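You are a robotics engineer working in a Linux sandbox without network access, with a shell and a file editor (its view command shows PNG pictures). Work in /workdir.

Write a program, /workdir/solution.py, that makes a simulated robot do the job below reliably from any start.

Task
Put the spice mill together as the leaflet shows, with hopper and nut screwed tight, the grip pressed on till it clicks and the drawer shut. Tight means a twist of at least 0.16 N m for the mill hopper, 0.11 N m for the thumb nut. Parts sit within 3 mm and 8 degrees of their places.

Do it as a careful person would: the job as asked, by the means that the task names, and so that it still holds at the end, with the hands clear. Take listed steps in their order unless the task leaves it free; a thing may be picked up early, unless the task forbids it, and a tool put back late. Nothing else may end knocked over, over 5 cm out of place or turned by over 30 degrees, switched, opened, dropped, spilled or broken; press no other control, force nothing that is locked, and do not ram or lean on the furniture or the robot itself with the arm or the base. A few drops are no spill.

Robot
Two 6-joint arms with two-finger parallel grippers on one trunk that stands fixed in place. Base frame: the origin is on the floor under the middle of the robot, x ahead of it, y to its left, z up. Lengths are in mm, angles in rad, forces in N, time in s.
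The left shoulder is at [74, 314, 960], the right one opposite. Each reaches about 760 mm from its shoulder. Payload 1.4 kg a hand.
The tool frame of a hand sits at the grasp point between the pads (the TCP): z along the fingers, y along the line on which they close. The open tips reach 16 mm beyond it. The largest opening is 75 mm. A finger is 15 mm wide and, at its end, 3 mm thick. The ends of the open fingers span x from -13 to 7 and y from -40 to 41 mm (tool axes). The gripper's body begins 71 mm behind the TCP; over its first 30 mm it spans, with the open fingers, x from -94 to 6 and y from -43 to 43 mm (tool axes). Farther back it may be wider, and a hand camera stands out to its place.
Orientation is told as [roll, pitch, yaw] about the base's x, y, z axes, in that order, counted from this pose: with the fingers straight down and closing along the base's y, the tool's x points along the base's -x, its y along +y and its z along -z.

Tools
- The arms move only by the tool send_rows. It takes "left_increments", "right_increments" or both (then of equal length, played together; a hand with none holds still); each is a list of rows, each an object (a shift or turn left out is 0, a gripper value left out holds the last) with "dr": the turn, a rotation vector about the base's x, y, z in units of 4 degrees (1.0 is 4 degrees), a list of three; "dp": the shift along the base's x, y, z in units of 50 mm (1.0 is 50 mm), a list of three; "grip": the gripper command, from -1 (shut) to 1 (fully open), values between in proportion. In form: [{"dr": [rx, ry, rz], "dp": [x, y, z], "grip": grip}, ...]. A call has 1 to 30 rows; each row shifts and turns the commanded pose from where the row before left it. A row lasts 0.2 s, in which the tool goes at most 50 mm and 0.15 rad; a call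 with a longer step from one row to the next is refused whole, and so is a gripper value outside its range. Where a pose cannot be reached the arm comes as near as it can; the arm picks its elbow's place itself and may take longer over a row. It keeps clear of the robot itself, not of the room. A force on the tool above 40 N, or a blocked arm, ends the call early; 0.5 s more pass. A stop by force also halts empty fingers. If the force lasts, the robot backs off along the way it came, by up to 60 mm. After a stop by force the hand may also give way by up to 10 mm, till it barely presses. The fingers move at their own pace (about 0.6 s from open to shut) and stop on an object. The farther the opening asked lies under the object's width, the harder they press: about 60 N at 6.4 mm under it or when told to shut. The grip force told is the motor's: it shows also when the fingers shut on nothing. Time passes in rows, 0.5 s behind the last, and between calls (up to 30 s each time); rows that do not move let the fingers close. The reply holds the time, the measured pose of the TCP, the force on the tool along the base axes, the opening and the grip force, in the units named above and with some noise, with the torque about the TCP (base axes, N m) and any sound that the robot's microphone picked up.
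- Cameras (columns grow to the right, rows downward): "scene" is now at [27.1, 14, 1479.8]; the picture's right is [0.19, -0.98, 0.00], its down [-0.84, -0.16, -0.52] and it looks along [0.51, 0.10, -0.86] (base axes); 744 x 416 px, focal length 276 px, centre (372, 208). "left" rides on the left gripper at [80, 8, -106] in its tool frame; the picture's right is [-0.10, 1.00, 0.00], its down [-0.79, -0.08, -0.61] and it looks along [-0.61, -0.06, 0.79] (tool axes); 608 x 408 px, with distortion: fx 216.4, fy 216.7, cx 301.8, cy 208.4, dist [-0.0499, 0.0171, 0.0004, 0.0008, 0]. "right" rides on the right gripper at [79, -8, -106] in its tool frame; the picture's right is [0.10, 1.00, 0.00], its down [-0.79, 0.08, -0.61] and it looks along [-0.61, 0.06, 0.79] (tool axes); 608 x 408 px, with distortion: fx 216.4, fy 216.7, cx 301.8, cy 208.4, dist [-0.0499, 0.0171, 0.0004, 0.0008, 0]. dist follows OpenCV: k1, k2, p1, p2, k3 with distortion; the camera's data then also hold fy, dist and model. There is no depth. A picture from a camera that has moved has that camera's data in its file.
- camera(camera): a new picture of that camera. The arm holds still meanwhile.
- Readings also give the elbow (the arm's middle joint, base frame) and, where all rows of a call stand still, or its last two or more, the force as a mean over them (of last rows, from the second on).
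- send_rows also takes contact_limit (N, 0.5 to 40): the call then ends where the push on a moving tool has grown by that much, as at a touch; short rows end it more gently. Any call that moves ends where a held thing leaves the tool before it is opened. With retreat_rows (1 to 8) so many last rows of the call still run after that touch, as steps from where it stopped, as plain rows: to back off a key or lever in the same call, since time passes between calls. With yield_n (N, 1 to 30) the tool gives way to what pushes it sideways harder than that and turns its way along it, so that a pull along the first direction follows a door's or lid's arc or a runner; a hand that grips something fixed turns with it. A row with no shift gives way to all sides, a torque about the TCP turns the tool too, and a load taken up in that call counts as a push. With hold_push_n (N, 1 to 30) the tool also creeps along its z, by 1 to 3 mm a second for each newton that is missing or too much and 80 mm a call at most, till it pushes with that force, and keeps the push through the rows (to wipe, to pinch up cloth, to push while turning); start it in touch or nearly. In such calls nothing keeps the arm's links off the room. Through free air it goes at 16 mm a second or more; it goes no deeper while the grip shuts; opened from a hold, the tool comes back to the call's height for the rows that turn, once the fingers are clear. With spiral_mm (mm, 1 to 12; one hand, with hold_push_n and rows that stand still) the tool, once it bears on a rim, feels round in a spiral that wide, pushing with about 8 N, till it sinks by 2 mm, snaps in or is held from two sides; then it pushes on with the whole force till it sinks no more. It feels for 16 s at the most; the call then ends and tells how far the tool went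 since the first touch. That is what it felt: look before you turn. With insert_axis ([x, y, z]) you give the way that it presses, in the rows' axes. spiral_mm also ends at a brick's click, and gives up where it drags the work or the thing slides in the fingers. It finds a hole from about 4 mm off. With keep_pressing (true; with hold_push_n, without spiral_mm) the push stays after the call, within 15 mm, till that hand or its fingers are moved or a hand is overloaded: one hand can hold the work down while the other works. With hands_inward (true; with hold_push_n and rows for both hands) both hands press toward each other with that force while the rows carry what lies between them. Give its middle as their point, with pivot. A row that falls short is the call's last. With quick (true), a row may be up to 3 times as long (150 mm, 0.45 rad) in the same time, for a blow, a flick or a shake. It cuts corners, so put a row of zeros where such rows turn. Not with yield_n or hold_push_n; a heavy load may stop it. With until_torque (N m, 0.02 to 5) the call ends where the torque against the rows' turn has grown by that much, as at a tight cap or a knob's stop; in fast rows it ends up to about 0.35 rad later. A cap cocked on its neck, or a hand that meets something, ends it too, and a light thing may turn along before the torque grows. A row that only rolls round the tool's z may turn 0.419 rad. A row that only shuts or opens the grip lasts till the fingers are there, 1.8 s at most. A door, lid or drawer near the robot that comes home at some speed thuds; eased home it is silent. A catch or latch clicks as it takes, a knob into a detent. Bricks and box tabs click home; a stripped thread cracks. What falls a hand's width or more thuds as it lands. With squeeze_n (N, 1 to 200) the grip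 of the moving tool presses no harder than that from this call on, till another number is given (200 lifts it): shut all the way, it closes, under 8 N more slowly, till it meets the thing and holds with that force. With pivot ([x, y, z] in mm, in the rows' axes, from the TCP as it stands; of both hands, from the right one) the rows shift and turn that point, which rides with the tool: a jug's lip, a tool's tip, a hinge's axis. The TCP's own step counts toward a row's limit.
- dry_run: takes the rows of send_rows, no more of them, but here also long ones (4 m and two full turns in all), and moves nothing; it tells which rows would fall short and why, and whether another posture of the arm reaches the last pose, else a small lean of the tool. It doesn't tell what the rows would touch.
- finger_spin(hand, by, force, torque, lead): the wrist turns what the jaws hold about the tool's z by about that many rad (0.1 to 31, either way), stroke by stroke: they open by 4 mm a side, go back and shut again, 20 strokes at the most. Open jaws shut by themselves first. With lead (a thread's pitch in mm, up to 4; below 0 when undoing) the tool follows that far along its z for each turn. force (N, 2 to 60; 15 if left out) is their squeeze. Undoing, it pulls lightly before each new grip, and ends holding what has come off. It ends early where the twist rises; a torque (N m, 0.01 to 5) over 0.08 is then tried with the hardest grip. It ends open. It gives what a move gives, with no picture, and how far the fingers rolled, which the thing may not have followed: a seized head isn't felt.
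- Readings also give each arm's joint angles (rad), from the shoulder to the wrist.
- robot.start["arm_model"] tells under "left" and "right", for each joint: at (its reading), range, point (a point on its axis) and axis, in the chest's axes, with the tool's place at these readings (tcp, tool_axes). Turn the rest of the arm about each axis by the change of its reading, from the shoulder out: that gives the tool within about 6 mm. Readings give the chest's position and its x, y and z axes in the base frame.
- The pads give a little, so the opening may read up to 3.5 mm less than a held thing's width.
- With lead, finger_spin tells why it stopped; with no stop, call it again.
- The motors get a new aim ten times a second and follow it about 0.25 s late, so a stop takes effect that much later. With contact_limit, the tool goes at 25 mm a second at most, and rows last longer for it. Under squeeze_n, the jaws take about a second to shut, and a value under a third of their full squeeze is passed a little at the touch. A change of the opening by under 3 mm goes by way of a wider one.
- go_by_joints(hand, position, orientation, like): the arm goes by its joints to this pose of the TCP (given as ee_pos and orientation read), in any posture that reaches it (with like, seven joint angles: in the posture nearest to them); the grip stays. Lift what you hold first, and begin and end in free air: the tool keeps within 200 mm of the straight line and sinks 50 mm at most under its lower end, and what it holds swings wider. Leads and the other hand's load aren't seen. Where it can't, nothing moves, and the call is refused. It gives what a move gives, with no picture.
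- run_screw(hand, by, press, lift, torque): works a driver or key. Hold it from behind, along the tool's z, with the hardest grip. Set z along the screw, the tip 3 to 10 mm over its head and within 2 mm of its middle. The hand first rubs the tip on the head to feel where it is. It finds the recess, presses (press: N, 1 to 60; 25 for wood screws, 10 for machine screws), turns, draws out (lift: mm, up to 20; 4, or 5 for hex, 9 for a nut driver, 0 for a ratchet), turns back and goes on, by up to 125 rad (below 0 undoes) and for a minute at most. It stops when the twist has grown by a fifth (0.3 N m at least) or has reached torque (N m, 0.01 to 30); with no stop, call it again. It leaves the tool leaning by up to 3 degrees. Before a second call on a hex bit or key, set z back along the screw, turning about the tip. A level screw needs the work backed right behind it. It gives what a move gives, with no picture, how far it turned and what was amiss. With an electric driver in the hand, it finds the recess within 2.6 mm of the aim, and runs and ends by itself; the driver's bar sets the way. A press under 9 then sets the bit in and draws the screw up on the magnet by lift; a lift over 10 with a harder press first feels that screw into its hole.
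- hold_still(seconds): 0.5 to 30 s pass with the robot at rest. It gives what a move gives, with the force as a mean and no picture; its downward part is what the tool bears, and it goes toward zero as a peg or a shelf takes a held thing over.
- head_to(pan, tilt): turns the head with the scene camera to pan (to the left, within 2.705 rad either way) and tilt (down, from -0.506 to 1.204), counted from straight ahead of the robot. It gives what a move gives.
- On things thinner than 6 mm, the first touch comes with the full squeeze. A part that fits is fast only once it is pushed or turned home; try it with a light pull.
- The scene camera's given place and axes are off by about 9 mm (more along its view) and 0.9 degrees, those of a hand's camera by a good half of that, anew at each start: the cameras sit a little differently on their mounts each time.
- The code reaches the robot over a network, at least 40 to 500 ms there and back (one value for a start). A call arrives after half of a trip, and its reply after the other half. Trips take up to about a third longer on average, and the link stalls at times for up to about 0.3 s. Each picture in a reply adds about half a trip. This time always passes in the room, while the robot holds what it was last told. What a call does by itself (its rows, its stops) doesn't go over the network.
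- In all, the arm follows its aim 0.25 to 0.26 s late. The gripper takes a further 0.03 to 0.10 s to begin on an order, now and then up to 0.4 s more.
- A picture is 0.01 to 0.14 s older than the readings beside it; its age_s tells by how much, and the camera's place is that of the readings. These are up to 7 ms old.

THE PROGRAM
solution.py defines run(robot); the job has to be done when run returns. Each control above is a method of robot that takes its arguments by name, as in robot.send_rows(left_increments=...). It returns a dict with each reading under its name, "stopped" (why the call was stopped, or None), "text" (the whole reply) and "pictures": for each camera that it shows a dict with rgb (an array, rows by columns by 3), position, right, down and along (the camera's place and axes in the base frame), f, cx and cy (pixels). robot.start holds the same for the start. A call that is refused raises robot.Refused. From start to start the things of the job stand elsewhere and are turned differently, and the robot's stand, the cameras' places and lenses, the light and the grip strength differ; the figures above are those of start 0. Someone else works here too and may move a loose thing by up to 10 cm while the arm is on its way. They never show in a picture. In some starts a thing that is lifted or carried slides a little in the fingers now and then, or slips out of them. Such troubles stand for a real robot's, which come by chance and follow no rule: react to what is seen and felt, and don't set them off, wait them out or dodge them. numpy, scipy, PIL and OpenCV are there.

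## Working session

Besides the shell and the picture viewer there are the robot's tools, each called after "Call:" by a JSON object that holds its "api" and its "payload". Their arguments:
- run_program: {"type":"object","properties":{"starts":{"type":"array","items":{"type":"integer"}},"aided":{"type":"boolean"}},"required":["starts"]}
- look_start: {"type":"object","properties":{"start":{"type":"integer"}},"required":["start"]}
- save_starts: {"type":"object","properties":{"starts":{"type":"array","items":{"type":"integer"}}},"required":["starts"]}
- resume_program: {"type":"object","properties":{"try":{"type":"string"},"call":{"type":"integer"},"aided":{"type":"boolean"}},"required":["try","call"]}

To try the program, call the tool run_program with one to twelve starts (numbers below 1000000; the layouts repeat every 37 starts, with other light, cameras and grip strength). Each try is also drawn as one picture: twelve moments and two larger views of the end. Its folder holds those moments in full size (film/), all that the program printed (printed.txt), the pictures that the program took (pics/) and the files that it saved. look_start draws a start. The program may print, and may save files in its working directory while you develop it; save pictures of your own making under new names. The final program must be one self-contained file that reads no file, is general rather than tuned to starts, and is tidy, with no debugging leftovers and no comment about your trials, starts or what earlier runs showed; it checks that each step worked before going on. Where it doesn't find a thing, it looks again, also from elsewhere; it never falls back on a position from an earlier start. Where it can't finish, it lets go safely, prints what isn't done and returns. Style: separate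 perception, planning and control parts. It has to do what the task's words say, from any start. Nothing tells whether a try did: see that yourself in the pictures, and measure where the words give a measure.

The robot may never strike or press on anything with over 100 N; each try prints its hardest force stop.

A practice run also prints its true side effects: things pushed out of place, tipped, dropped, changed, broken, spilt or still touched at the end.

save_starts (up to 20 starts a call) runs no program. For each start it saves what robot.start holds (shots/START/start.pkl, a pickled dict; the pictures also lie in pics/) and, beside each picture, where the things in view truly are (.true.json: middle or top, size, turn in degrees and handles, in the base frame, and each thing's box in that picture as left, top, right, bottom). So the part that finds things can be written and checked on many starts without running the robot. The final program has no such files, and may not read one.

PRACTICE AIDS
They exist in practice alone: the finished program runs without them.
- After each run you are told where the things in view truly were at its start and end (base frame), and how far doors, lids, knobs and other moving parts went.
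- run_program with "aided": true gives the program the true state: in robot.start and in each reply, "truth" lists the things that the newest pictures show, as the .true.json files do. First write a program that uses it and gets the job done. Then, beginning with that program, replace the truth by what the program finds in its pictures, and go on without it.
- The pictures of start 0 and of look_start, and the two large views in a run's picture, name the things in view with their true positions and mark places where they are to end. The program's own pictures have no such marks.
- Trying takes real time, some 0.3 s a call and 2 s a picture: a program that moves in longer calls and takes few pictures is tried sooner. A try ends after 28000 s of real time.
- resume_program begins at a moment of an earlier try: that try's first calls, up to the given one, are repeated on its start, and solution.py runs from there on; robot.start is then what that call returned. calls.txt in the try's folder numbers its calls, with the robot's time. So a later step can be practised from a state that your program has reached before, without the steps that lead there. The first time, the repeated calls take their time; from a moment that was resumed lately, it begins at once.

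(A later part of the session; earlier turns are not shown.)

```bash
cd /workdir; cat src/p5_control.py; cat dev/spy.py
```

```text
# ======================================================================================
# Control
# ======================================================================================

SIDES = {"left": 1, "right": -1}
SHOULDER_PLACE = np.array([60, 300, 0])
SQUEEZE = 45


class Setback(Exception):
    """A step went wrong, and can be tried again after a new look."""


class Impasse(Exception):
    """The job can't be carried on."""


class Arm:
    """Moves one arm to true poses, making up for the sag and friction of its joints."""
    FRICTION = np.radians([0.15, 0.4, 0.4, 0.3, 0.2, 0.25])

    def __init__(self, body, name):
        self.body, self.name = body, name
        start = body.robot.start
        base = np.array(start["chest position"]) + SHOULDER_PLACE * [1, SIDES[name], 1]
        self.command = self.read_pose
        self.kin = Kinematics(base, inv(self.command) @ camera_frame(start["pictures"][name]))
        self.sag, self.trend = np.zeros(6), np.zeros(6)
        self.part = self.grasp = None

    def reading(self, key):
        return self.body.readings[f"{self.name}_{key}"]

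    @property
    def read_pose(self):
        return pose(self.reading("ee_pos"),
                    Rotation.from_euler("xyz", self.reading("orientation")).as_matrix() @ DOWN)

    @property
    def pose(self):
        return self.kin.true_pose(self.read_pose)

    @property
    def q(self):
        return self.kin.inverse(self.pose)

    @property
    def aimed_q(self):
        return self.kin.inverse(self.kin.true_pose(self.command))

    @property
    def gap(self):
        return self.reading("finger_gap")

    @property
    def twist(self):
        """The torque about the vertical that resists a clockwise turn."""
        return self.reading("torque")[2]

    @property
    def held_pose(self):
        return self.pose @ inv(self.grasp)

    def balls(self):
        return self.kin.balls(self.q, self.gap)

    def load(self):
        return NO_LOAD if self.part is None else apply(inv(self.grasp), self.part.shape.skin(15))

    def send(self, rows, **options):
        """Plays rows; gives the reason if the robot stopped early."""
        for first in range(0, len(rows), 30):
            reply = self.body.robot.send_rows(**{f"{self.name}_increments": rows[first:first + 30]},
                                              **options)
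            self.body.take(reply)
            if reply["stopped"]:
                self.command = self.read_pose
                return reply["stopped"]
        return None

    def follow(self, postures, pace=35, **options):
        """Commands a run of postures.  A stop that was not asked for is a setback."""
        rows = []
        for q in postures:
            target = self.kin.aim_for(self.kin.forward(q))
            if not np.isfinite(target).all():
                raise Setback("a pose is out of reach")
            self.trend = np.clip(self.trend + (q - self.aimed_q) / self.FRICTION, -1, 1)
            step = step_between(self.command, target, self.command[:3, 3])
            count = int(max(norm(step[:3]) / pace, norm(step[3:]) / 0.14)) + 1
            rows += [{"dp": (step[:3] / 50 / count).tolist(),
                      "dr": (np.degrees(step[3:]) / 4 / count).tolist()}] * count
            self.command = target
        stopped = self.send(rows, **options)
        if self.part and self.gap < self.width / 2:
            name, self.part = self.part.name, None
            raise Setback(f"the {name} slipped out of the fingers")
        if stopped and not ("until_torque" in options and "torque" in stopped):
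            raise Setback(f"the {self.name} arm stopped: {stopped}")
        return stopped

    def swing_to(self, goal):
        """Moves all joints evenly to a posture."""
        start = self.aimed_q
        count = int(max(norm((goal - start) * JOINT_LEVERS) / 36, abs(goal - start).max() / 0.11)) + 1
        self.follow(np.linspace(start, goal, count + 1)[1:], 45)
        self.learn_sag()

    def learn_sag(self):
        """Notes how far the joints trail their command; holds only while the tool is free."""
        self.sag = self.aimed_q - self.q - self.FRICTION * self.trend

    def glide(self, *frames, pace=14, **options):
        """Takes the tool through poses on straight lines, leading each joint by its friction."""
        postures, here, way = [], self.q, self.trend
        for goal in self.kin.inverse(np.array(frames)):
            moving = abs(goal - here) * JOINT_LEVERS > 0.35
            here, way = goal, np.where(moving, np.sign(goal - here), way)
            postures.append(goal + self.sag + self.FRICTION * way)
        return self.follow(postures, pace, **options)

    def settle(self, frame, within=0.5):
        """Brings the tool onto a pose in free air."""
        for _ in range(4):
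            self.glide(frame)
            self.learn_sag()
            if norm(self.pose[:3, 3] - frame[:3, 3]) < within:
                break

    def open(self, gap):
        self.part = None
        if abs(gap - self.gap) > 1.5:
            self.send([{"grip": float(np.clip(gap / 37.5 - 1, -1, 1))}])

    def close_on(self, part, grasp, width):
        """Shuts the fingers on a part, and checks that they meet something of its width."""
        self.send([{"grip": -1.0}], squeeze_n=SQUEEZE)
        if not width - 3.5 < self.gap < width + 2.5:
            raise Setback(f"the fingers shut to {self.gap} mm on the {part.name}")
        self.part, self.grasp, self.width = part, grasp, width


class Body:
    """The robot: its arms, its cameras and its latest readings."""

    def __init__(self, robot):
        self.robot, self.readings, self.sounds = robot, robot.start, []
        self.arms = {name: Arm(self, name) for name in SIDES}
        self.calibration, self.whites = None, {}

    def take(self, reply):
        self.readings = reply
        self.sounds.append(str(reply.get("heard")))
        spy.reply(self, reply)  #dev

    def heard(self, sound, since):
        return any(sound in heard for heard in self.sounds[since:])

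    def other(self, arm):
        return next(other for other in self.arms.values() if other is not arm)

    def turn_head(self, pan, tilt):
        self.take(self.robot.head_to(pan=pan, tilt=tilt))

    def look(self, camera):
        """A new picture, placed by the calibration and with the robot's own parts marked."""
        reply = self.robot.camera(camera=camera)
        spy.picture(self, camera, reply)  #dev
        view = View(reply["pictures"][camera])
        return self.place(view, camera) if self.calibration else view

    def place(self, view, camera):
        view.frame, view.balls = self.calibration.camera(camera, view.given), np.zeros((0, 4))
        for name, arm in self.arms.items():
            if name == camera:
                view.own_hand = [(hand_shape(round(arm.gap)), inv(arm.kin.mount))]
            else:
                centres, radii = arm.balls()
                margin = np.clip(0.15 * norm(centres - arm.pose[:3, 3], axis=1), 6, 15)
                view.balls = np.vstack([view.balls, np.c_[apply(inv(view.frame), centres), radii + margin]])
        view.balance(self.calibration.places["board"], self.whites.get(camera))
        self.whites[camera] = view.white
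        spy.view(self, camera, view)  #dev
        return view
"""development logging only"""
import numpy as np,pickle,time,cv2
G=None;job=None;truth={};n=0;now=0;calls=0;last=None;LOG=[]
np.set_printoptions(precision=2,suppress=True,linewidth=200)
NM={'drawer':'spice drawer','ring burr':'ring burr','spindle':'burr spindle','hopper':'mill hopper','cover':'hopper cover','collar':'thrust collar','crank':'mill crank','thumb nut':'thumb nut','grip':'crank grip'}
def log(t,level=1):
    s='%4.0fs c%d #%d %s'%(now,calls,n-1,t)
    open('log.txt','a').write('%d %s\n'%(level,s))
def note(r):
    for t in r.get('truth') or []: truth[t['name']]=dict(t,pic=n)
def reply(body,r):
    global now,calls
    now=r['time'];calls+=1
    if r['stopped'] or r.get('heard'): log('STOP %s heard %s'%(r['stopped'],r.get('heard')))
def picture(body,cam,r):
    global n,last,calls
    note(r);n+=1;calls+=1;last=r['pictures'][cam]
def view(body,cam,v):
    W=job.world
    d=dict(pic=last,cam=cam,frame=v.frame,balls=v.balls,white=v.white,gap=body.arms[cam].gap if cam!='scene' else None,truth=dict(truth),
      board=W.board,case=W.case,table=W.table,turn=W.crank_turn,loose={p.name:(f.frame,f.floor,f.play) for p,f in W.loose.items()},mounted={p.name:f for p,f in W.mounted.items()},
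      arms={h:dict(pose=a.pose,mount=a.kin.mount,errors=a.kin.errors,given=a.kin.given_mount,base=a.kin.given_base,part=a.part and a.part.name,grasp=a.grasp,gap=a.gap) for h,a in body.arms.items()})
    pickle.dump(d,open('view_%03d.pkl'%(n-1),'wb'))
def tw(W):
    T=truth.get('spice mill case')
    if T is None: return None
    return W.case@G['inv'](G['pose'](np.r_[T['centre'][:2],752],G['about'](2,np.radians(T['yaw'])))@G['pose']([0,5,0]))
def versus(W,p,F):
    t=truth.get(NM[p.name]);M=tw(W)
    if t is None or M is None: return ''
    e=G['apply'](F,p.shape.middle)-G['apply'](M,t['centre'])
    y='' if p.is_round else ' dyaw %.1f'%G['wrap'](np.degrees(G['heading'](F[:3,0])-G['heading'](M[:3,0]))-t['yaw'],360)
    return ' |true%s err %s tilt %s%s'%('' if t['pic']==n-1 else '(old)',e.round(1),t['tilt'],y)
def tilt(F): return np.degrees(np.arccos(np.clip(F[2,2],-1,1)))
def calibrated(body,W,mis):
    T=truth.get('spice mill case');log('calibrated max misfit %.1f mean %.1f case %s'%(mis.max(),mis.mean(),W.case[:3,3].round(1))+(' err %s'%(G['apply'](W.case,G['CASE'].middle)-T['centre']).round(1) if T else ''))
def found(W,p,f,tag):
    if f.frame is None: log('%s %s NONE'%(tag,p.name));return
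    log('%s %s %.2f (%.2f) at %s tilt %.0f'%(tag,p.name,f.score,f.support,G['apply'](f.frame,p.shape.middle).round(),tilt(f.frame))+versus(W,p,f.frame))
def move(m):
    T=m.start@m.grasp.frame
    log('MOVE %s %s %s hold %s pitch %.0f>%.0f gap %.0f cost %.1f to %s'%(m.part.name,m.arm,'mount' if m.mounts else 'ASIDE',m.grasp.hold.point,np.degrees(np.arctan2(-T[2,0],-T[2,2])),np.degrees(m.grasp.pitch),m.grasp.gap,m.cost,m.end[:3,3].round()))
def picked(W,a,miss): log('picked gap %.1f miss %s'%(a.gap,miss[:3].round(1)))
def rel(a,A,B,p):
    c=a.pose[:3,1];h=G['unit'](np.cross(c,[0,0,1]));X=np.array([h,c,np.cross(h,c)]);s=G['step_between'](A,B,G['apply'](A,p.shape.middle))
    return '%s %s'%((X@s[:3]).round(1),np.degrees(X@s[3:]).round(1))
def held(W,a,E,f,s):
    p=a.part;log('held %.2f %s; wide %.2f %s'%(f.score,rel(a,E,f.frame,p),s.score,rel(a,E,s.frame,p))+versus(W,p,f.frame)+' own tilt %.1f'%tilt(f.frame))
def mill(W,a,f):
    s=G['step_between'](W.case,f.frame,G['apply'](W.case,[0,0,130]));log('mill %.2f %s %s'%(f.support,s[:3].round(1),np.degrees(s[3:]).round(2)))
def verified(W,p,f,off,t):
    T=truth.get(NM[p.name]);s=''
    if T: s=' |true foot %.1f (seat %.1f) tilt %s'%(T['foot_top_z'][0]-752,p.seat[2,3],T['tilt'])
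    log('VERIFY %s %.2f off %s tilt %.1f'%(p.name,f.score,off.round(1),np.degrees(t))+s)
def end(j): log('END cpu %.0f'%time.process_time())
```

```bash
cd /workdir; sed -n 1,330p src/p6_job.py
```

```text
# ======================================================================================
# The job
# ======================================================================================

FOUND = 0.55
PARKED = {name: tool([220, 500 * side, 1010]) for name, side in SIDES.items()}
# Room above the table that the hands leave alone while things may be anywhere in it.
LOW_CLUTTER = Shape(box((-230, 260), (-520, 520), (0, 62), UNKNOWN))
HIGH_CLUTTER = Shape(box((-230, 260), (-520, 520), (0, 135), UNKNOWN))
SEARCH_PATTERN = [(0, 0), (2.2, 0), (-2.2, 0), (0, 2), (0, -2)] + [
    tuple(radius * level(angle)[:2]) for radius in (3.6, 5.5) for angle in (0, 3.1, 1, 4.2, 2.1, 5.2)]


class Mover:
    """Takes the arms from place to place among the things."""

    def __init__(self, body, world):
        self.body, self.world = body, world

    def space(self, arm, *without, clutter=None, parked=False):
        other = self.body.other(arm)
        balls = other.kin.balls(other.kin.inverse(PARKED[other.name]), 75) if parked else other.balls()
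        extra = [(clutter, self.world.board)] if clutter else []
        return Space(arm.kin, self.world.board, self.world.things(*without) + extra, balls)

    def spaces(self, *without):
        """Each arm's room while the other one is parked."""
        return {name: self.space(arm, *without, parked=True) for name, arm in self.body.arms.items()}

    def travel(self, arm, frame, clutter=None):
        goal = arm.kin.inverse(frame)
        if norm((goal - arm.q) * JOINT_LEVERS) < 25 and frame is PARKED[arm.name]:
            return
        if arm.kin.slack(goal) < 0:
            raise Setback(f"the {arm.name} arm can't reach its next pose")
        route = self.space(arm, clutter=clutter).route(arm.q, goal, arm.gap, arm.load())
        if route is None:
            raise Setback(f"no free way for the {arm.name} arm")
        for posture in route:
            arm.swing_to(posture)

    def park(self, *arms):
        for arm in arms or self.body.arms.values():
            self.travel(arm, PARKED[arm.name])

    def rise(self, arm, height):
        """Goes straight up by this much, or as far as the arm reaches."""
        frames = shifted(arm.pose, np.linspace(0, height, int(height / 20) + 2)[1:, None] * Z)
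        frames = frames[arm.kin.slack(arm.kin.inverse(frames)) > 0]
        if len(frames):
            arm.glide(*frames, pace=20)
            arm.learn_sag()


class Observer:
    """Keeps the world up to date by looking."""

    def __init__(self, body, world, mover):
        self.body, self.world, self.mover = body, world, mover

    def survey(self):
        """Finds board and case, calibrates cameras and arms on them, and finds the parts."""
        world = self.world
        self.find_furniture()
        world.loose[spindle] = Fit(world.board @ BLOCK_ON_BOARD @ pose(6 * Z), floor=BOARD_TOP + 6, play=0.02)
        self.calibrate()
        world.loose[spindle].frame = world.board @ BLOCK_ON_BOARD @ pose(6 * Z)
        views = []
        for name, arm in self.body.arms.items():
            for aside in (130, 310):
                views += self.look_at(apply(world.board, [10, SIDES[name] * aside, 0]), 270, 0, [arm])
            self.mover.travel(arm, PARKED[name], LOW_CLUTTER)
        views.append(self.body.look("scene"))
        missing = [part for part in (drawer, hopper, cover, crank, collar, nut, grip, ring)
                   if not self.find_in(views, part, world.table)]
        for part in missing:
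            self.search(part)

    def find_furniture(self):
        body, world = self.body, self.world
        for head in (None, (0.0, 1.0), (0.3, 0.9), (-0.3, 0.9)):
            if head:
                body.turn_head(*head)
            body.calibration = None
            view = body.look("scene")
            board = find_board(view)
            calibration = Calibration({name: arm.kin for name, arm in body.arms.items()},
                                      levelled(board.frame), levelled(board.frame))
            calibration.add("scene", "board", Sighting(view, BOARD, board, (0.3, 0.0005)))
            calibration.solve(2)
            body.calibration, world.board = calibration, calibration.places["board"]
            world.table = find_table(body.place(view, "scene"), world.board)
            case = self.find_case(view)
            spy.log("board %.2f case %.2f" % (board.support, case.score))  #dev
            if board.support > 0.4 and case.score > FOUND:
                calibration.first["case"] = levelled(case.frame)
                calibration.add("scene", "case", Sighting(view, CASE, case, (0.3, 0.0005)))
                calibration.solve(1)
                world.board, world.case = calibration.places["board"], calibration.places["case"]
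                return
        raise Impasse("the board with the mill's case is not to be seen")

    def find_case(self, view):
        world = self.world
        ways = [(rotation, BOARD_TOP, 0.004, 1) for rotation in about(2, TURNS)]
        shape, members = world.mill()
        return locate([view], shape, lambda point: ways, (world.board, *world.table),
                      world.things(*members, *world.mounted), 2)

    def calibrate(self):
        body, world, calibration = self.body, self.world, self.body.calibration
        taken = []
        for name, arm in body.arms.items():
            space = self.mover.space(arm, clutter=HIGH_CLUTTER)
            frames = calibration_views(space, apply(world.case, CASE.middle), 5)
            views, gaps = [], []
            for index, (frame, gap) in enumerate(zip(frames, (75, 50, 25, 8, 75))):
                arm.open(gap)
                self.mover.travel(arm, frame, HIGH_CLUTTER)
                view = body.look(name)
                prior = spread(18, 0.06) if index < 3 else spread(8, 0.04)
                fit = track(view, CASE, calibration.places["case"], prior, [], 16)
                spy.log("cal %s %.2f" % (name, fit.score), 2)  #dev
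                if fit.score > FOUND:
                    calibration.add(name, "case", Sighting(view, CASE, fit))
                    calibration.solve(1)
                views.append(view)
                gaps.append(round(arm.gap, 1))
            calibration.add(name, "fingers", find_fingers(views, gaps, arm.kin.given_mount))
            taken += [(name, view) for view in views]
            self.mover.travel(arm, PARKED[name], HIGH_CLUTTER)
        calibration.solve(2)
        for name, view in taken:
            view.frame = calibration.camera(name, view.given)
            fit = refine([(view, BOARD, [(CASE, calibration.places["case"])])],
                         calibration.places["board"], spread(2, 0.004), (3, 2, 1.3, 0.9))
            calibration.add(name, "board", Sighting(view, BOARD, fit))
        misfits = calibration.solve(2)
        world.board, world.case = calibration.places["board"], calibration.places["case"]
        spy.calibrated(body, world, misfits)  #dev

    def look_at(self, point, reach, bearing, arms=None):
        """A picture of a point by the hand that is best placed for it; none if neither can."""
        arms = arms or list(self.body.arms.values())
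        options = [(*lookout(self.mover.space(arm, clutter=LOW_CLUTTER, parked=True), point, reach, bearing), arm)
                   for arm in arms]
        _, frame, arm = min(options, key=lambda option: option[0] + norm(option[2].pose[:3, 3] - point) / 600)
        if frame is None:
            return []
        self.mover.park(self.body.other(arm))
        if arm.part is None:
            arm.open(75)
        self.mover.travel(arm, frame, LOW_CLUTTER)
        return [self.body.look(arm.name)]

    def find_in(self, views, part, limits, count=4):
        world = self.world
        fit = locate(views, part.shape, lambda point: ways_to_lie(part, world.board, point),
                     (world.board, *limits), world.things(part), count)
        spy.found(world, part, fit, "find")  #dev
        if fit.score > FOUND:
            world.loose[part] = fit
        return fit.score > FOUND

    def search(self, part, near=None):
        """Looks for a part around a point, and then all over the table from several sides."""
        world = self.world
        world.loose.pop(part, None)
        spots = [(apply(world.board, [x, y, 0]), bearing) for bearing in (0.6, -0.6)
                 for x, y in ((0, 280), (0, -280), (-90, 0), (130, 180), (130, -180))]
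        if near is not None:
            spots.sort(key=lambda spot: norm(spot[0] - near))
            spots[:0] = [(np.r_[near[:2], BOARD_TOP], bearing) for bearing in (0, 0.7)]
        views = []
        for point, bearing in spots:
            views = views[-1:] + self.look_at(point, 230, bearing)
            if self.find_in(views, part, world.table):
                return
        raise Impasse(f"the {part.name} is not to be found")

    def check_table(self):
        """Makes sure with the head camera that the things are where they were last seen."""
        world = self.world
        self.mover.park()
        view = self.body.look("scene")
        shape, members = world.mill()
        mill = track(view, shape, world.case, spread((3, 3, 1), 0.01), world.things(*members), 2)
        spy.log("mill in scene %.2f %s" % (mill.score, step_between(world.case, mill.frame, world.case[:3, 3]).round(2)), 2)  #dev
        if mill.score < FOUND or norm(mill.frame[:3, 3] - world.case[:3, 3]) > 6:
            self.refind_case(view)
        gone = {}
        for part, fit in list(world.loose.items()):
            others = world.things(part)
            if part is not spindle and visibility(view, part.shape, fit.frame, others) > 0.8:
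                spy.log("  still %s %.2f" % (part.name, overlap(view, part.shape, fit.frame, others, 3)), 3)  #dev
                if overlap(view, part.shape, fit.frame, others, 3) < 0.15:
                    gone[part] = world.loose.pop(part).frame[:3, 3]
        for part, place in gone.items():
            spy.log("GONE " + part.name)  #dev
            self.search(part, place)

    def refind_case(self, scene):
        world = self.world
        shape, members = world.mill()
        fit = self.find_case(scene)
        spy.log("REFIND CASE %.2f" % fit.score)  #dev
        if fit.score > FOUND:
            world.case = levelled(fit.frame)
        for bearing in (0, 0.6):
            for view in self.look_at(apply(world.case, CASE.middle), 260, bearing):
                fit = track(view, shape, world.case, spread((5, 5, 1), (0.004, 0.004, 0.04)), world.things(*members))
                if fit.score > FOUND:
                    world.case = levelled(fit.frame)
                    return
        raise Impasse("the mill's case is not to be found")

    def sight_lying(self, arm, part):
        """A close look at a loose part; tells whether it still lies as it was thought to."""
        world, view = self.world, self.body.look(arm.name)
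        known, others = world.loose[part], world.things(part)
        fit = rest_on_floor(view, part.shape, known, others)
        spy.found(world, part, fit, "close")  #dev
        if fit.floor is not None and part is not spindle:
            middle = apply(inv(world.board) @ known.frame, part.shape.middle)[:2]
            rival = locate([view], part.shape, lambda point: ways_to_lie(part, world.board, point),
                           (world.board, middle - 50, middle + 50), others, 2)
            if rival.score > 1.06 * fit.score:
                fit = rival
                spy.found(world, part, fit, "RIVAL")  #dev
        if fit.score < FOUND * (0.7 if part is spindle else 1):
            self.search(part, known.frame[:3, 3])
            return False
        world.loose[part] = fit
        return True

    def sight_held(self, arm, view):
        """Finds how the part sits in the fingers, which it may have slid in."""
        part, expected, others = arm.part, arm.held_pose, self.world.things()
        closing = arm.pose[:3, 1]
        ahead = unit(np.cross(closing, Z))
        axes = np.array([ahead, closing, np.cross(ahead, closing)]).T
        lever = apply(expected, part.shape.middle) - apply(arm.pose, 8 * Z)
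        fit = rated(refine([(view, part.shape, others)], expected,
                           spread((0.8, 0.5, 1.5), (0.012, 0.03, 0.012), axes, lever)), view, part.shape, others)
        slid = track(view, part.shape, expected, spread((3, 0.5, 6), (0.02, 0.2, 0.03), axes, lever), others)
        spy.held(self.world, arm, expected, fit, slid)  #dev
        fit = slid if slid.score > 1.05 * fit.score else fit
        if fit.score > 0.35:
            arm.grasp = inv(fit.frame) @ arm.pose

    def sight_mill(self, view, arm):
        """The case's pose as this arm has it from here."""
        world = self.world
        shape, members = world.mill()
        others = world.things(*members) + ([(arm.part.shape, arm.held_pose)] if arm.part else [])
        fit = refine([(view, shape, others)], world.case, spread((1.5, 1.5, 1.0), (0.003, 0.003, 0.008)))
        spy.mill(world, arm, fit)  #dev
        if fit.support < 0.4:
            raise Setback("the mill is not where it was")
        return fit.frame

    def sight_mounted(self, view, case, part, seat, prior):
        """A part's fit near its seat, in the case's frame."""
        others = self.world.things(part, case=case)
        fit = track(view, part.shape, case @ seat, prior, others, 8)
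        fit.frame = inv(case) @ fit.frame
        return fit

    def sight_crank(self, view, case):
        """Finds which way the mounted crank points."""
        world = self.world
        others = world.things(crank, grip, case=case)
        seats = spun(world.crank_turn + np.radians(np.arange(-60, 61, 6))) @ crank.seat
        seat = max(seats, key=lambda seat: overlap(view, CRANK, case @ seat, others))
        prior = spread(0.7, (0.01, 0.05, 0.06), case[:3, :3] @ seat[:3, :3], case[:3, :3] @ seat[:3, :3] @ CRANK.middle)
        fit = rated(refine([(view, CRANK, others)], case @ seat, prior), view, CRANK, others)
        spy.log("crank seen %.2f turn %.1f pin %s" % (fit.score, np.degrees(heading((inv(case) @ fit.frame)[:3, 0])), apply(inv(case) @ fit.frame, [70, 0, 0]).round(1)))  #dev
        if fit.score < 0.4:
            raise Setback("the crank is not to be seen on the mill")
        world.mounted[crank] = inv(case) @ fit.frame
        world.crank_turn = heading(world.mounted[crank][:3, 0])


class Assembler:
    """Does the steps of the leaflet one by one, and checks each."""

    def __init__(self, robot):
        self.body, self.world = Body(robot), World()
        self.mover = Mover(self.body, self.world)
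        self.observer = Observer(self.body, self.world, self.mover)
        self.done, self.last_seen = [], {}
        spy.job = self  #dev

    def assemble(self):
        for arm in self.body.arms.values():
            arm.open(75)
        self.mover.park()
        self.observer.survey()
        for part in PARTS:
            self.persist(self.install, part)
            self.done.append(part)
        self.persist(self.shut_drawer)

    def persist(self, step, *parts):
        """Repeats a step until it has worked, and sorts things out after each setback."""
        setbacks = 0
        while setbacks < 7:
            try:
                if setbacks:
                    self.recover()
                return step(*parts)
            except Setback as setback:
                print(f"Trying again: {setback}.")
                setbacks += 1
        raise Impasse("too many setbacks")

    def recover(self):
        """Frees the hands and finds again what has got lost."""
        world = self.world
        for arm in self.body.arms.values():
            if arm.part:
                self.mover.rise(arm, self.lift_for(arm.part, arm.held_pose))
                self.put_away(arm)
            elif arm.pose[2, 3] < BOARD_TOP + 215:
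                arm.open(min(75, arm.gap + 16))
                self.mover.rise(arm, 60)
        for part in PARTS:
            if part not in world.loose and part not in world.mounted:
```

```bash
cd /workdir; sed -n 330,700p src/p6_job.py
```

```text
            if part not in world.loose and part not in world.mounted:
                self.observer.search(part, self.last_seen.get(part))

    def install(self, part):
        world = self.world
        for _ in range(12):
            if part in world.mounted:
                return self.finish(part)
            self.observer.check_table()
            move = self.plan(part)
            spy.move(move)  #dev
            if self.pick(move):
                arm = self.body.arms[move.arm]
                self.mount(arm, move) if move.mounts else self.put_down(arm, move.end)
        raise Setback(f"the {part.name} doesn't get to the mill")

    def finish(self, part):
        if part is drawer:
            self.shut_drawer()

    def lift_for(self, part, frame):
        """How far a part has to rise to come free of whatever guides it."""
        local = inv(self.world.case) @ frame
        seat = self.world.seat(part)
        if norm((local - seat)[:2, 3]) < 25 and part is not drawer:
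            return max(HOVER, seat[2, 3] + part.entry + 15 - local[2, 3])
        return HOVER

    def plan(self, part):
        """The next move toward mounting a part, which may be to set another one aside."""
        world, mover = self.world, self.mover
        in_lane = [other for other, fit in world.loose.items() if part is drawer
                   and other not in (drawer, spindle) and world.in_lane(other.shape, fit.frame)]
        spaces = goals = mover.spaces(part)
        if part is crank:
            world.crank_turn = plan_crank_turn(spaces, world)
        if part is nut:
            _, name, _, beside = plan_steadying(spaces, world.case @ world.mounted[crank])
            goals = {name: beside} if name else spaces
        here = world.loose[part].frame
        neighbours = sorted((other for other in world.loose if other not in (part, spindle)),
                            key=lambda other: norm(world.loose[other].frame[:3, 3] - here[:3, 3]))
        around = [(Shape(box((-110, 110), (-110, 110), (-60, 60), UNKNOWN)), pose(here[:3, 3]))]
        for moved in in_lane + [part] + neighbours[:2]:
            for spare in (9.0, 4.5):
                lift = self.lift_for(moved, world.loose[moved].frame)
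                move = (plan_move(spaces, world, part, lift, goals, spare=spare) if moved is part else
                        plan_move(mover.spaces(moved), world, moved, lift, avoid=around, spare=spare))
                if move:
                    return move
        raise Impasse(f"no way to bring the {part.name} to the mill")

    def pick(self, move):
        """Takes the part as planned; False if it turns out to lie so that a new plan is due."""
        world, part, grasp, arm = self.world, move.part, move.grasp, self.body.arms[move.arm]
        lift = self.lift_for(part, move.start)
        self.mover.park(self.body.other(arm))
        arm.open(max(grasp.gap, 50))
        self.mover.travel(arm, shifted(move.start @ grasp.frame, HOVER * Z))
        if not self.observer.sight_lying(arm, part):
            return False
        found = world.loose[part].frame
        found = aligned(move.start, found) if part.is_round else found
        target = found @ grasp.frame
        change = step_between(move.start, found, apply(found, part.shape.middle))
        floor, free = self.mover.space(arm, part).clearances(arm.kin.inverse(target)[None], grasp.gap)
        if norm(change[:3]) > 12 or norm(change[3:]) > 0.3 or not (floor[0] > -3 and free[0] > 0):
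            return False
        target = shifted(target, max(0, -floor[0]) * Z)
        arm.open(grasp.gap)
        arm.settle(shifted(target, 22 * Z), 1.0)
        arm.settle(shifted(target, 4 * Z), 1.0)
        arm.glide(target)
        miss = step_between(target, arm.pose, target[:3, 3])
        if norm(miss[:3]) > 4:
            raise Setback(f"the fingers met something on their way to the {part.name}")
        in_tool = target[:3, :3].T @ (apply(arm.pose, np.zeros(3)) - apply(found @ grasp.frame, np.zeros(3)))
        arm.close_on(part, grasp.frame @ pose(in_tool * [1, 0, 1]), grasp.hold.width)
        spy.picked(world, arm, miss)  #dev
        self.last_seen[part] = world.loose.pop(part).frame[:3, 3]
        self.mover.rise(arm, lift)
        return True

    def carry(self, arm, frame):
        """Takes the held part to a pose in free air."""
        part = arm.part
        try:
            self.mover.travel(arm, frame @ arm.grasp)
        finally:
            self.last_seen[part] = arm.pose[:3, 3]

    def put_down(self, arm, rest):
        world, part = self.world, arm.part
        self.carry(arm, shifted(rest, 35 * Z))
        self.observer.sight_held(arm, self.body.look(arm.name))
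        target = (aligned(arm.held_pose, rest) if part.is_round else rest) @ arm.grasp
        if arm.kin.slack(arm.kin.inverse(target)) < 0:
            target = shifted(arm.pose, (BOARD_TOP - apply(arm.held_pose, part.shape.corners)[:, 2].min()) * Z)
        arm.settle(shifted(target, 8 * Z), 1.0)
        arm.glide(shifted(target, -1.5 * Z), pace=8)
        upright = rest[2, 2] > 0.99
        world.loose[part] = Fit(target @ inv(arm.grasp), floor=BOARD_TOP, play=0.004 if upright else 0.1)
        arm.open(min(75, arm.width + 14))
        self.mover.rise(arm, HOVER)
        if not upright:
            self.observer.sight_lying(arm, part)

    def put_away(self, arm):
        """Lays the held part on the nearest free spot that the arm can reach with it."""
        part = arm.part
        rests = variants(part, rest_poses(self.world, part, ([] if part is spindle else [0]) + [part.rolls[0]]))
        rests = rests.reshape(-1, 4, 4)
        tools = rests @ arm.grasp
        costs = self.mover.space(arm).costs(np.array([tools, shifted(tools, HOVER * Z)]),
                                            min(75, arm.width + 14)).max(0)
        costs += norm(tools[:, :3, 3] - arm.pose[:3, 3], axis=1) / 200 + 3 * (1 - rests[:, 2, 2])
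        if not np.isfinite(costs).any():
            raise Impasse(f"no place to put the {part.name} down")
        self.put_down(arm, rests[costs.argmin()])

    def mount(self, arm, move):
        self.mount_drawer(arm, move) if move.part is drawer else self.mount_from_above(arm, move)

    def line_up(self, arm, place, height):
        """Holds the part this high over a place, given as a function of the case's pose, and looks
        until a picture shows it there.  Gives the case's pose as seen, and the part's pose in place."""
        part = arm.part
        for _ in range(3):
            view = self.body.look(arm.name)
            self.observer.sight_held(arm, view)
            case = self.observer.sight_mill(view, arm)
            goal = place(view, case)
            goal = aligned(arm.held_pose, goal) if part.is_round else goal
            change = step_between(arm.held_pose, shifted(goal, height * Z), arm.pose[:3, 3])
            if norm(change[:2]) < 5 and abs(change[2]) < 8 and norm(change[3:]) < 0.07:
                break
            arm.settle(shifted(goal, height * Z) @ arm.grasp, 1.5)
        return case, goal

    def mount_drawer(self, arm, move):
        world = self.world
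        side = drawer_side(world.case, arm.kin)
        self.carry(arm, shifted(move.end, HOVER * Z))
        arm.settle(shifted(move.end, 20 * Z) @ arm.grasp, 2)
        for _ in range(3):
            case, _ = self.line_up(arm, lambda view, case: drawer_way(case, side)[0], 20)
            way = drawer_way(case, side) @ arm.grasp
            free = np.isfinite(self.mover.space(arm).costs(way, 75))
            way = way[:7 + int(free[7]) + int(free[7:].all())]
            arm.settle(shifted(way[0], 4 * Z))
            arm.glide(*way, pace=3)
            short = (way[-1] - arm.pose)[:3, 3] @ case[:3, 1]
            spy.log("drawer short %.1f of %d F %s" % (short, len(way), arm.reading("ft_force")))  #dev
            if short < 6:
                break
            arm.glide(shifted(arm.pose, -8 * case[:3, 1]), way[0], shifted(way[0], 20 * Z), pace=6)
        else:
            raise Setback("the drawer doesn't go into its opening")
        depth = (inv(case) @ arm.held_pose)[1, 3]
        world.mounted[drawer] = pose([0, depth, drawer.seat[2, 3]])
        arm.open(min(75, arm.width + 14))
        arm.glide(shifted(arm.pose, HOVER * Z - 10 * case[:3, 1]))

    def shut_drawer(self):
        """Pushes the drawer home by its knob, until a picture shows it shut."""
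        world, observer = self.world, self.observer
        for attempt in range(4):
            start, end = world.case @ world.mounted[drawer], world.case @ drawer.seat
            options = {name: plan_push(space, start, end) for name, space in self.mover.spaces(drawer).items()}
            arm = min(self.body.arms.values(), key=lambda arm: options[arm.name][0]
                      + norm(arm.pose[:3, 3] - start[:3, 3]) / 300)
            cost, first, last = options[arm.name]
            if not np.isfinite(cost):
                raise Impasse("the drawer's knob is out of reach")
            self.mover.park(self.body.other(arm))
            self.mover.travel(arm, shifted(first, HOVER * Z))
            arm.open(60)
            view = self.body.look(arm.name)
            case = observer.sight_mill(view, arm)
            prior = spread((0.7, 4, 0.7), 0.01, case[:3, :3])
            fit = observer.sight_mounted(view, case, drawer, world.mounted[drawer], prior)
            out = drawer.seat[1, 3] - fit.frame[1, 3]
            spy.log("drawer out %.1f score %.2f %s" % (out, fit.score, fit.frame[:3, 3].round(1)))  #dev
            if fit.score > 0.4 and out < 1.5:
                return
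            if fit.score > 0.4:
                world.mounted[drawer] = shifted(drawer.seat, -out * Y)
            inward, seen = case[:3, 1], case @ inv(world.case)
            first = shifted(seen @ last, -(14 + drawer.seat[1, 3] - world.mounted[drawer][1, 3]) * inward)
            arm.open(0)
            arm.settle(shifted(first, 25 * Z), 3)
            arm.settle(first, 1)
            arm.glide(shifted(seen @ last, (5 + 5 * attempt) * inward), pace=6)
            short = (seen @ last - arm.pose)[:3, 3] @ inward
            spy.log("push short %.1f F %s" % (short, arm.reading("ft_force")))  #dev
            world.mounted[drawer] = shifted(drawer.seat, -max(short, 0) * Y)
            arm.glide(shifted(arm.pose, -14 * inward), shifted(arm.pose, HOVER * Z - 14 * inward))
        raise Setback("the drawer doesn't shut")

    def mount_from_above(self, arm, move):
        world, part, observer = self.world, move.part, self.observer
        self.carry(arm, shifted(move.end, (part.entry + 30) * Z))

        def place(view, case):
            if part is grip:
                observer.sight_crank(view, case)
                return pose(apply(case @ world.mounted[crank], (grip.seat - crank.seat)[:3, 3]), case[:3, :3])
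            return case @ world.seat(part)

        arm.settle(shifted(move.end, (part.entry + 14) * Z) @ arm.grasp, 3)
        case, seat = self.line_up(arm, place, part.entry + 14)
        height = self.lower(arm, seat)
        spy.log("lowered to %.1f" % height)  #dev
        if part.thread:
            self.screw(arm, seat, case, move.grasp)
        world.mounted[part] = inv(case) @ seat
        arm.open(min(75, move.grasp.gap))
        self.mover.rise(arm, max(30, BOARD_TOP + 205 - arm.pose[2, 3]) if spindle in world.mounted else 40)
        self.verify(arm, part)

    def lower(self, arm, seat):
        """Lets the held part down to its seat, feeling about where it meets an edge."""
        part = arm.part
        landing = part.thread.length if part.thread else 0

        def at(height, offset=(0, 0)):
            ahead = level(heading(-arm.pose[:3, 0]))
            return shifted(seat, height * Z + offset[0] * ahead + offset[1] * np.cross(Z, ahead)) @ arm.grasp

        def reached():
            return (arm.held_pose - seat)[2, 3]

        top, self.listening_since = part.entry + 4, len(self.body.sounds)
        for offset in SEARCH_PATTERN:
            arm.settle(at(top, offset))
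            for height in np.linspace(top, landing, int((top - landing) / 25) + 2)[1:]:
                arm.glide(at(height - 6 * (height == landing), offset), pace=8)
                if reached() > height + 3:
                    break
            spy.log("  lower %s: %.1f F %s" % (np.round(offset, 1), reached(), arm.reading("ft_force")))  #dev
            if part is crank and 3 < reached() < 18:
                self.find_square(arm, at(0, offset), seat[:3, 3], reached)
            if part is grip and reached() < 12:
                self.press_grip(arm, at(0, offset))
            if reached() < landing + 2.5:
                return reached()
            top = min(reached() + 4, part.entry + 4)
            arm.glide(shifted(arm.pose, 6 * Z))
        raise Setback(f"the {part.name} doesn't go down to its seat")

    def find_square(self, arm, seated, axis, reached):
        """Turns the crank to and fro on the spindle's square until it drops, and back again."""
        low, high = self.mover.space(arm).free_turn(shifted(seated, 8 * Z), axis, arm.gap)
        angle = 0.0
        for end in (min(high, 0.9), max(low, -0.9), min(high, 1.7), max(low, -1.7), 0.0):
            if reached() < 3:
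                end = 0.0
            angles = np.linspace(angle, end, int(abs(end - angle) / 0.07) + 2)
            arm.glide(*revolved(shifted(seated, (-4 if reached() < 3 else 4) * Z), angles, axis))
            spy.log("  square %.2f: %.1f" % (end, reached()))  #dev
            angle = end
            if end == 0:
                break
        arm.glide(shifted(seated, -6 * Z))

    def press_grip(self, arm, seated):
        """Presses harder and harder until the grip is heard to click."""
        for depth in (8, 14, 22, 32):
            if self.body.heard("snap", self.listening_since):
                return
            arm.glide(shifted(seated, -depth * Z), pace=5)
            spy.log("  press %d: %.1f %s" % (depth, (arm.pose - seated)[2, 3], self.body.sounds[-1]))  #dev

    def screw(self, arm, seat, case, grasp):
        """Turns the held part stroke by stroke until it is tight."""
        part, thread, axis = arm.part, arm.part.thread, seat[:3, 3]
        helper = self.steady_crank(arm, case) if part is nut else None
        seated, width, gap = seat @ arm.grasp, arm.width, min(75, arm.width + 13)
        low, high = self.mover.space(arm).free_turn(shifted(seated, 2 * Z), axis, gap)
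        low, high = max(low, -2.0), min(high, 2.0)
        angle, turned_by, easy = 0.0, 0.0, 0.0
        spy.log("strokes %.2f %.2f" % (low, high))  #dev

        def along(angles, press):
            left = thread.length - thread.lead * (turned_by + angle - angles) / (2 * np.pi)
            return shifted(revolved(seated, angles, axis), (np.maximum(left, 0) - press)[:, None] * Z)

        while turned_by < (thread.length / thread.lead + 4) * 2 * np.pi:
            start = arm.pose
            stopped = arm.glide(*along(np.arange(angle, low, -0.12), 4), pace=40, until_torque=0.11)
            went = -rotvec(arm.pose @ inv(start))[2] if stopped else angle - np.arange(angle, low, -0.12)[-1]
            angle, turned_by = angle - went, turned_by + went
            spy.log("  stroke %.2f h %.1f M %.2f %s" % (turned_by / 2 / np.pi, (arm.pose - seated)[2, 3], arm.twist, stopped or ""), 1 if stopped else 2)  #dev
            easy = easy if stopped else arm.twist
            while stopped and angle > low and arm.twist - easy < thread.twist:
                arm.glide(*along(np.array([angle - 0.045]), 2))
                angle, turned_by = angle - 0.045, turned_by + 0.045
                spy.log("  tighten %.2f lag %.1f" % (arm.twist, np.degrees(rotvec(arm.pose @ inv(revolved(seated, angle, axis)))[2])), 2)  #dev
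            tight = stopped and arm.twist - easy >= thread.twist
            angle = rotvec(arm.pose @ inv(revolved(seated, angle, axis)))[2] + angle
            spy.log("  twist %.2f easy %.2f" % (arm.twist, easy), 1 if tight else 3)  #dev
            arm.glide(*along(np.array([angle]), 0))
            if tight:
                break
            held = arm.grasp
            arm.open(gap)
            back = np.linspace(angle, high, int((high - angle) / 0.13) + 2)[1:]
            height = along(np.array([angle]), 0)[0, 2, 3] - seated[2, 3]
            arm.glide(*revolved(shifted(seated, height * Z), back, axis), pace=40)
            angle = high
            arm.close_on(part, held, width)
        else:
            raise Setback(f"the {part.name} doesn't get tight")
        if helper:
            helper.open(36)
            helper.glide(helper.pose @ pose(-HOVER * Z))

    def steady_crank(self, arm, case):
        """Puts the other hand's fingers on both sides of the crank's end."""
        world, helper = self.world, self.body.other(arm)
        spaces = {arm.name: self.mover.space(arm), helper.name: self.mover.space(helper)}
        _, _, frame, _ = plan_steadying(spaces, world.case @ world.mounted[crank], arm.name)
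        if frame is None:
            raise Setback("the crank can't be steadied")
        on_crank = inv(world.case @ world.mounted[crank]) @ frame
        helper.open(44)
        self.mover.travel(helper, frame @ pose(-HOVER * Z))
        view = self.body.look(helper.name)
        seen = self.observer.sight_mill(view, helper)
        self.observer.sight_crank(view, seen)
        frame = seen @ world.mounted[crank] @ on_crank
        helper.open(36)
        helper.settle(frame @ pose(-22 * Z), 2)
        helper.settle(frame, 1)
        helper.open(23)
        return helper

    def verify(self, arm, part):
        """Checks in a picture that a part sits on its seat; if not, it counts as loose there."""
        world, observer = self.world, self.observer
        view = self.body.look(arm.name)
        seat = world.mounted.pop(part)
        case = observer.sight_mill(view, arm)
        fit = observer.sight_mounted(view, case, part, seat, spread((1.5, 1.5, 4), (0.06, 0.06, 0.06)))
        off, tilt = (fit.frame - seat)[:3, 3], angle_between(fit.frame[:3, 2], Z)
        spy.verified(world, part, fit, off, tilt)  #dev
        world.mounted[part] = seat

    def stand_clear(self):
        """Puts down or lets go of what the hands hold, and takes them away from the things."""
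        for arm in self.body.arms.values():
            try:
                if arm.part:
                    self.mover.rise(arm, self.lift_for(arm.part, arm.held_pose))
                    self.put_away(arm)
                self.mover.park(arm)
            except (Setback, Impasse):
                self.mover.rise(arm, 60)


def run(robot):
    assembler = Assembler(robot)
    try:
        assembler.assemble()
        print("The spice mill is put together.")
    except (Impasse, Setback, robot.Refused) as reason:
        missing = ", ".join(part.name for part in PARTS if part not in assembler.done)
        print(f"Not finished: {reason}. Not done: {missing or 'shutting the drawer'}.")
    assembler.stand_clear()
    spy.end(assembler)  #dev
```

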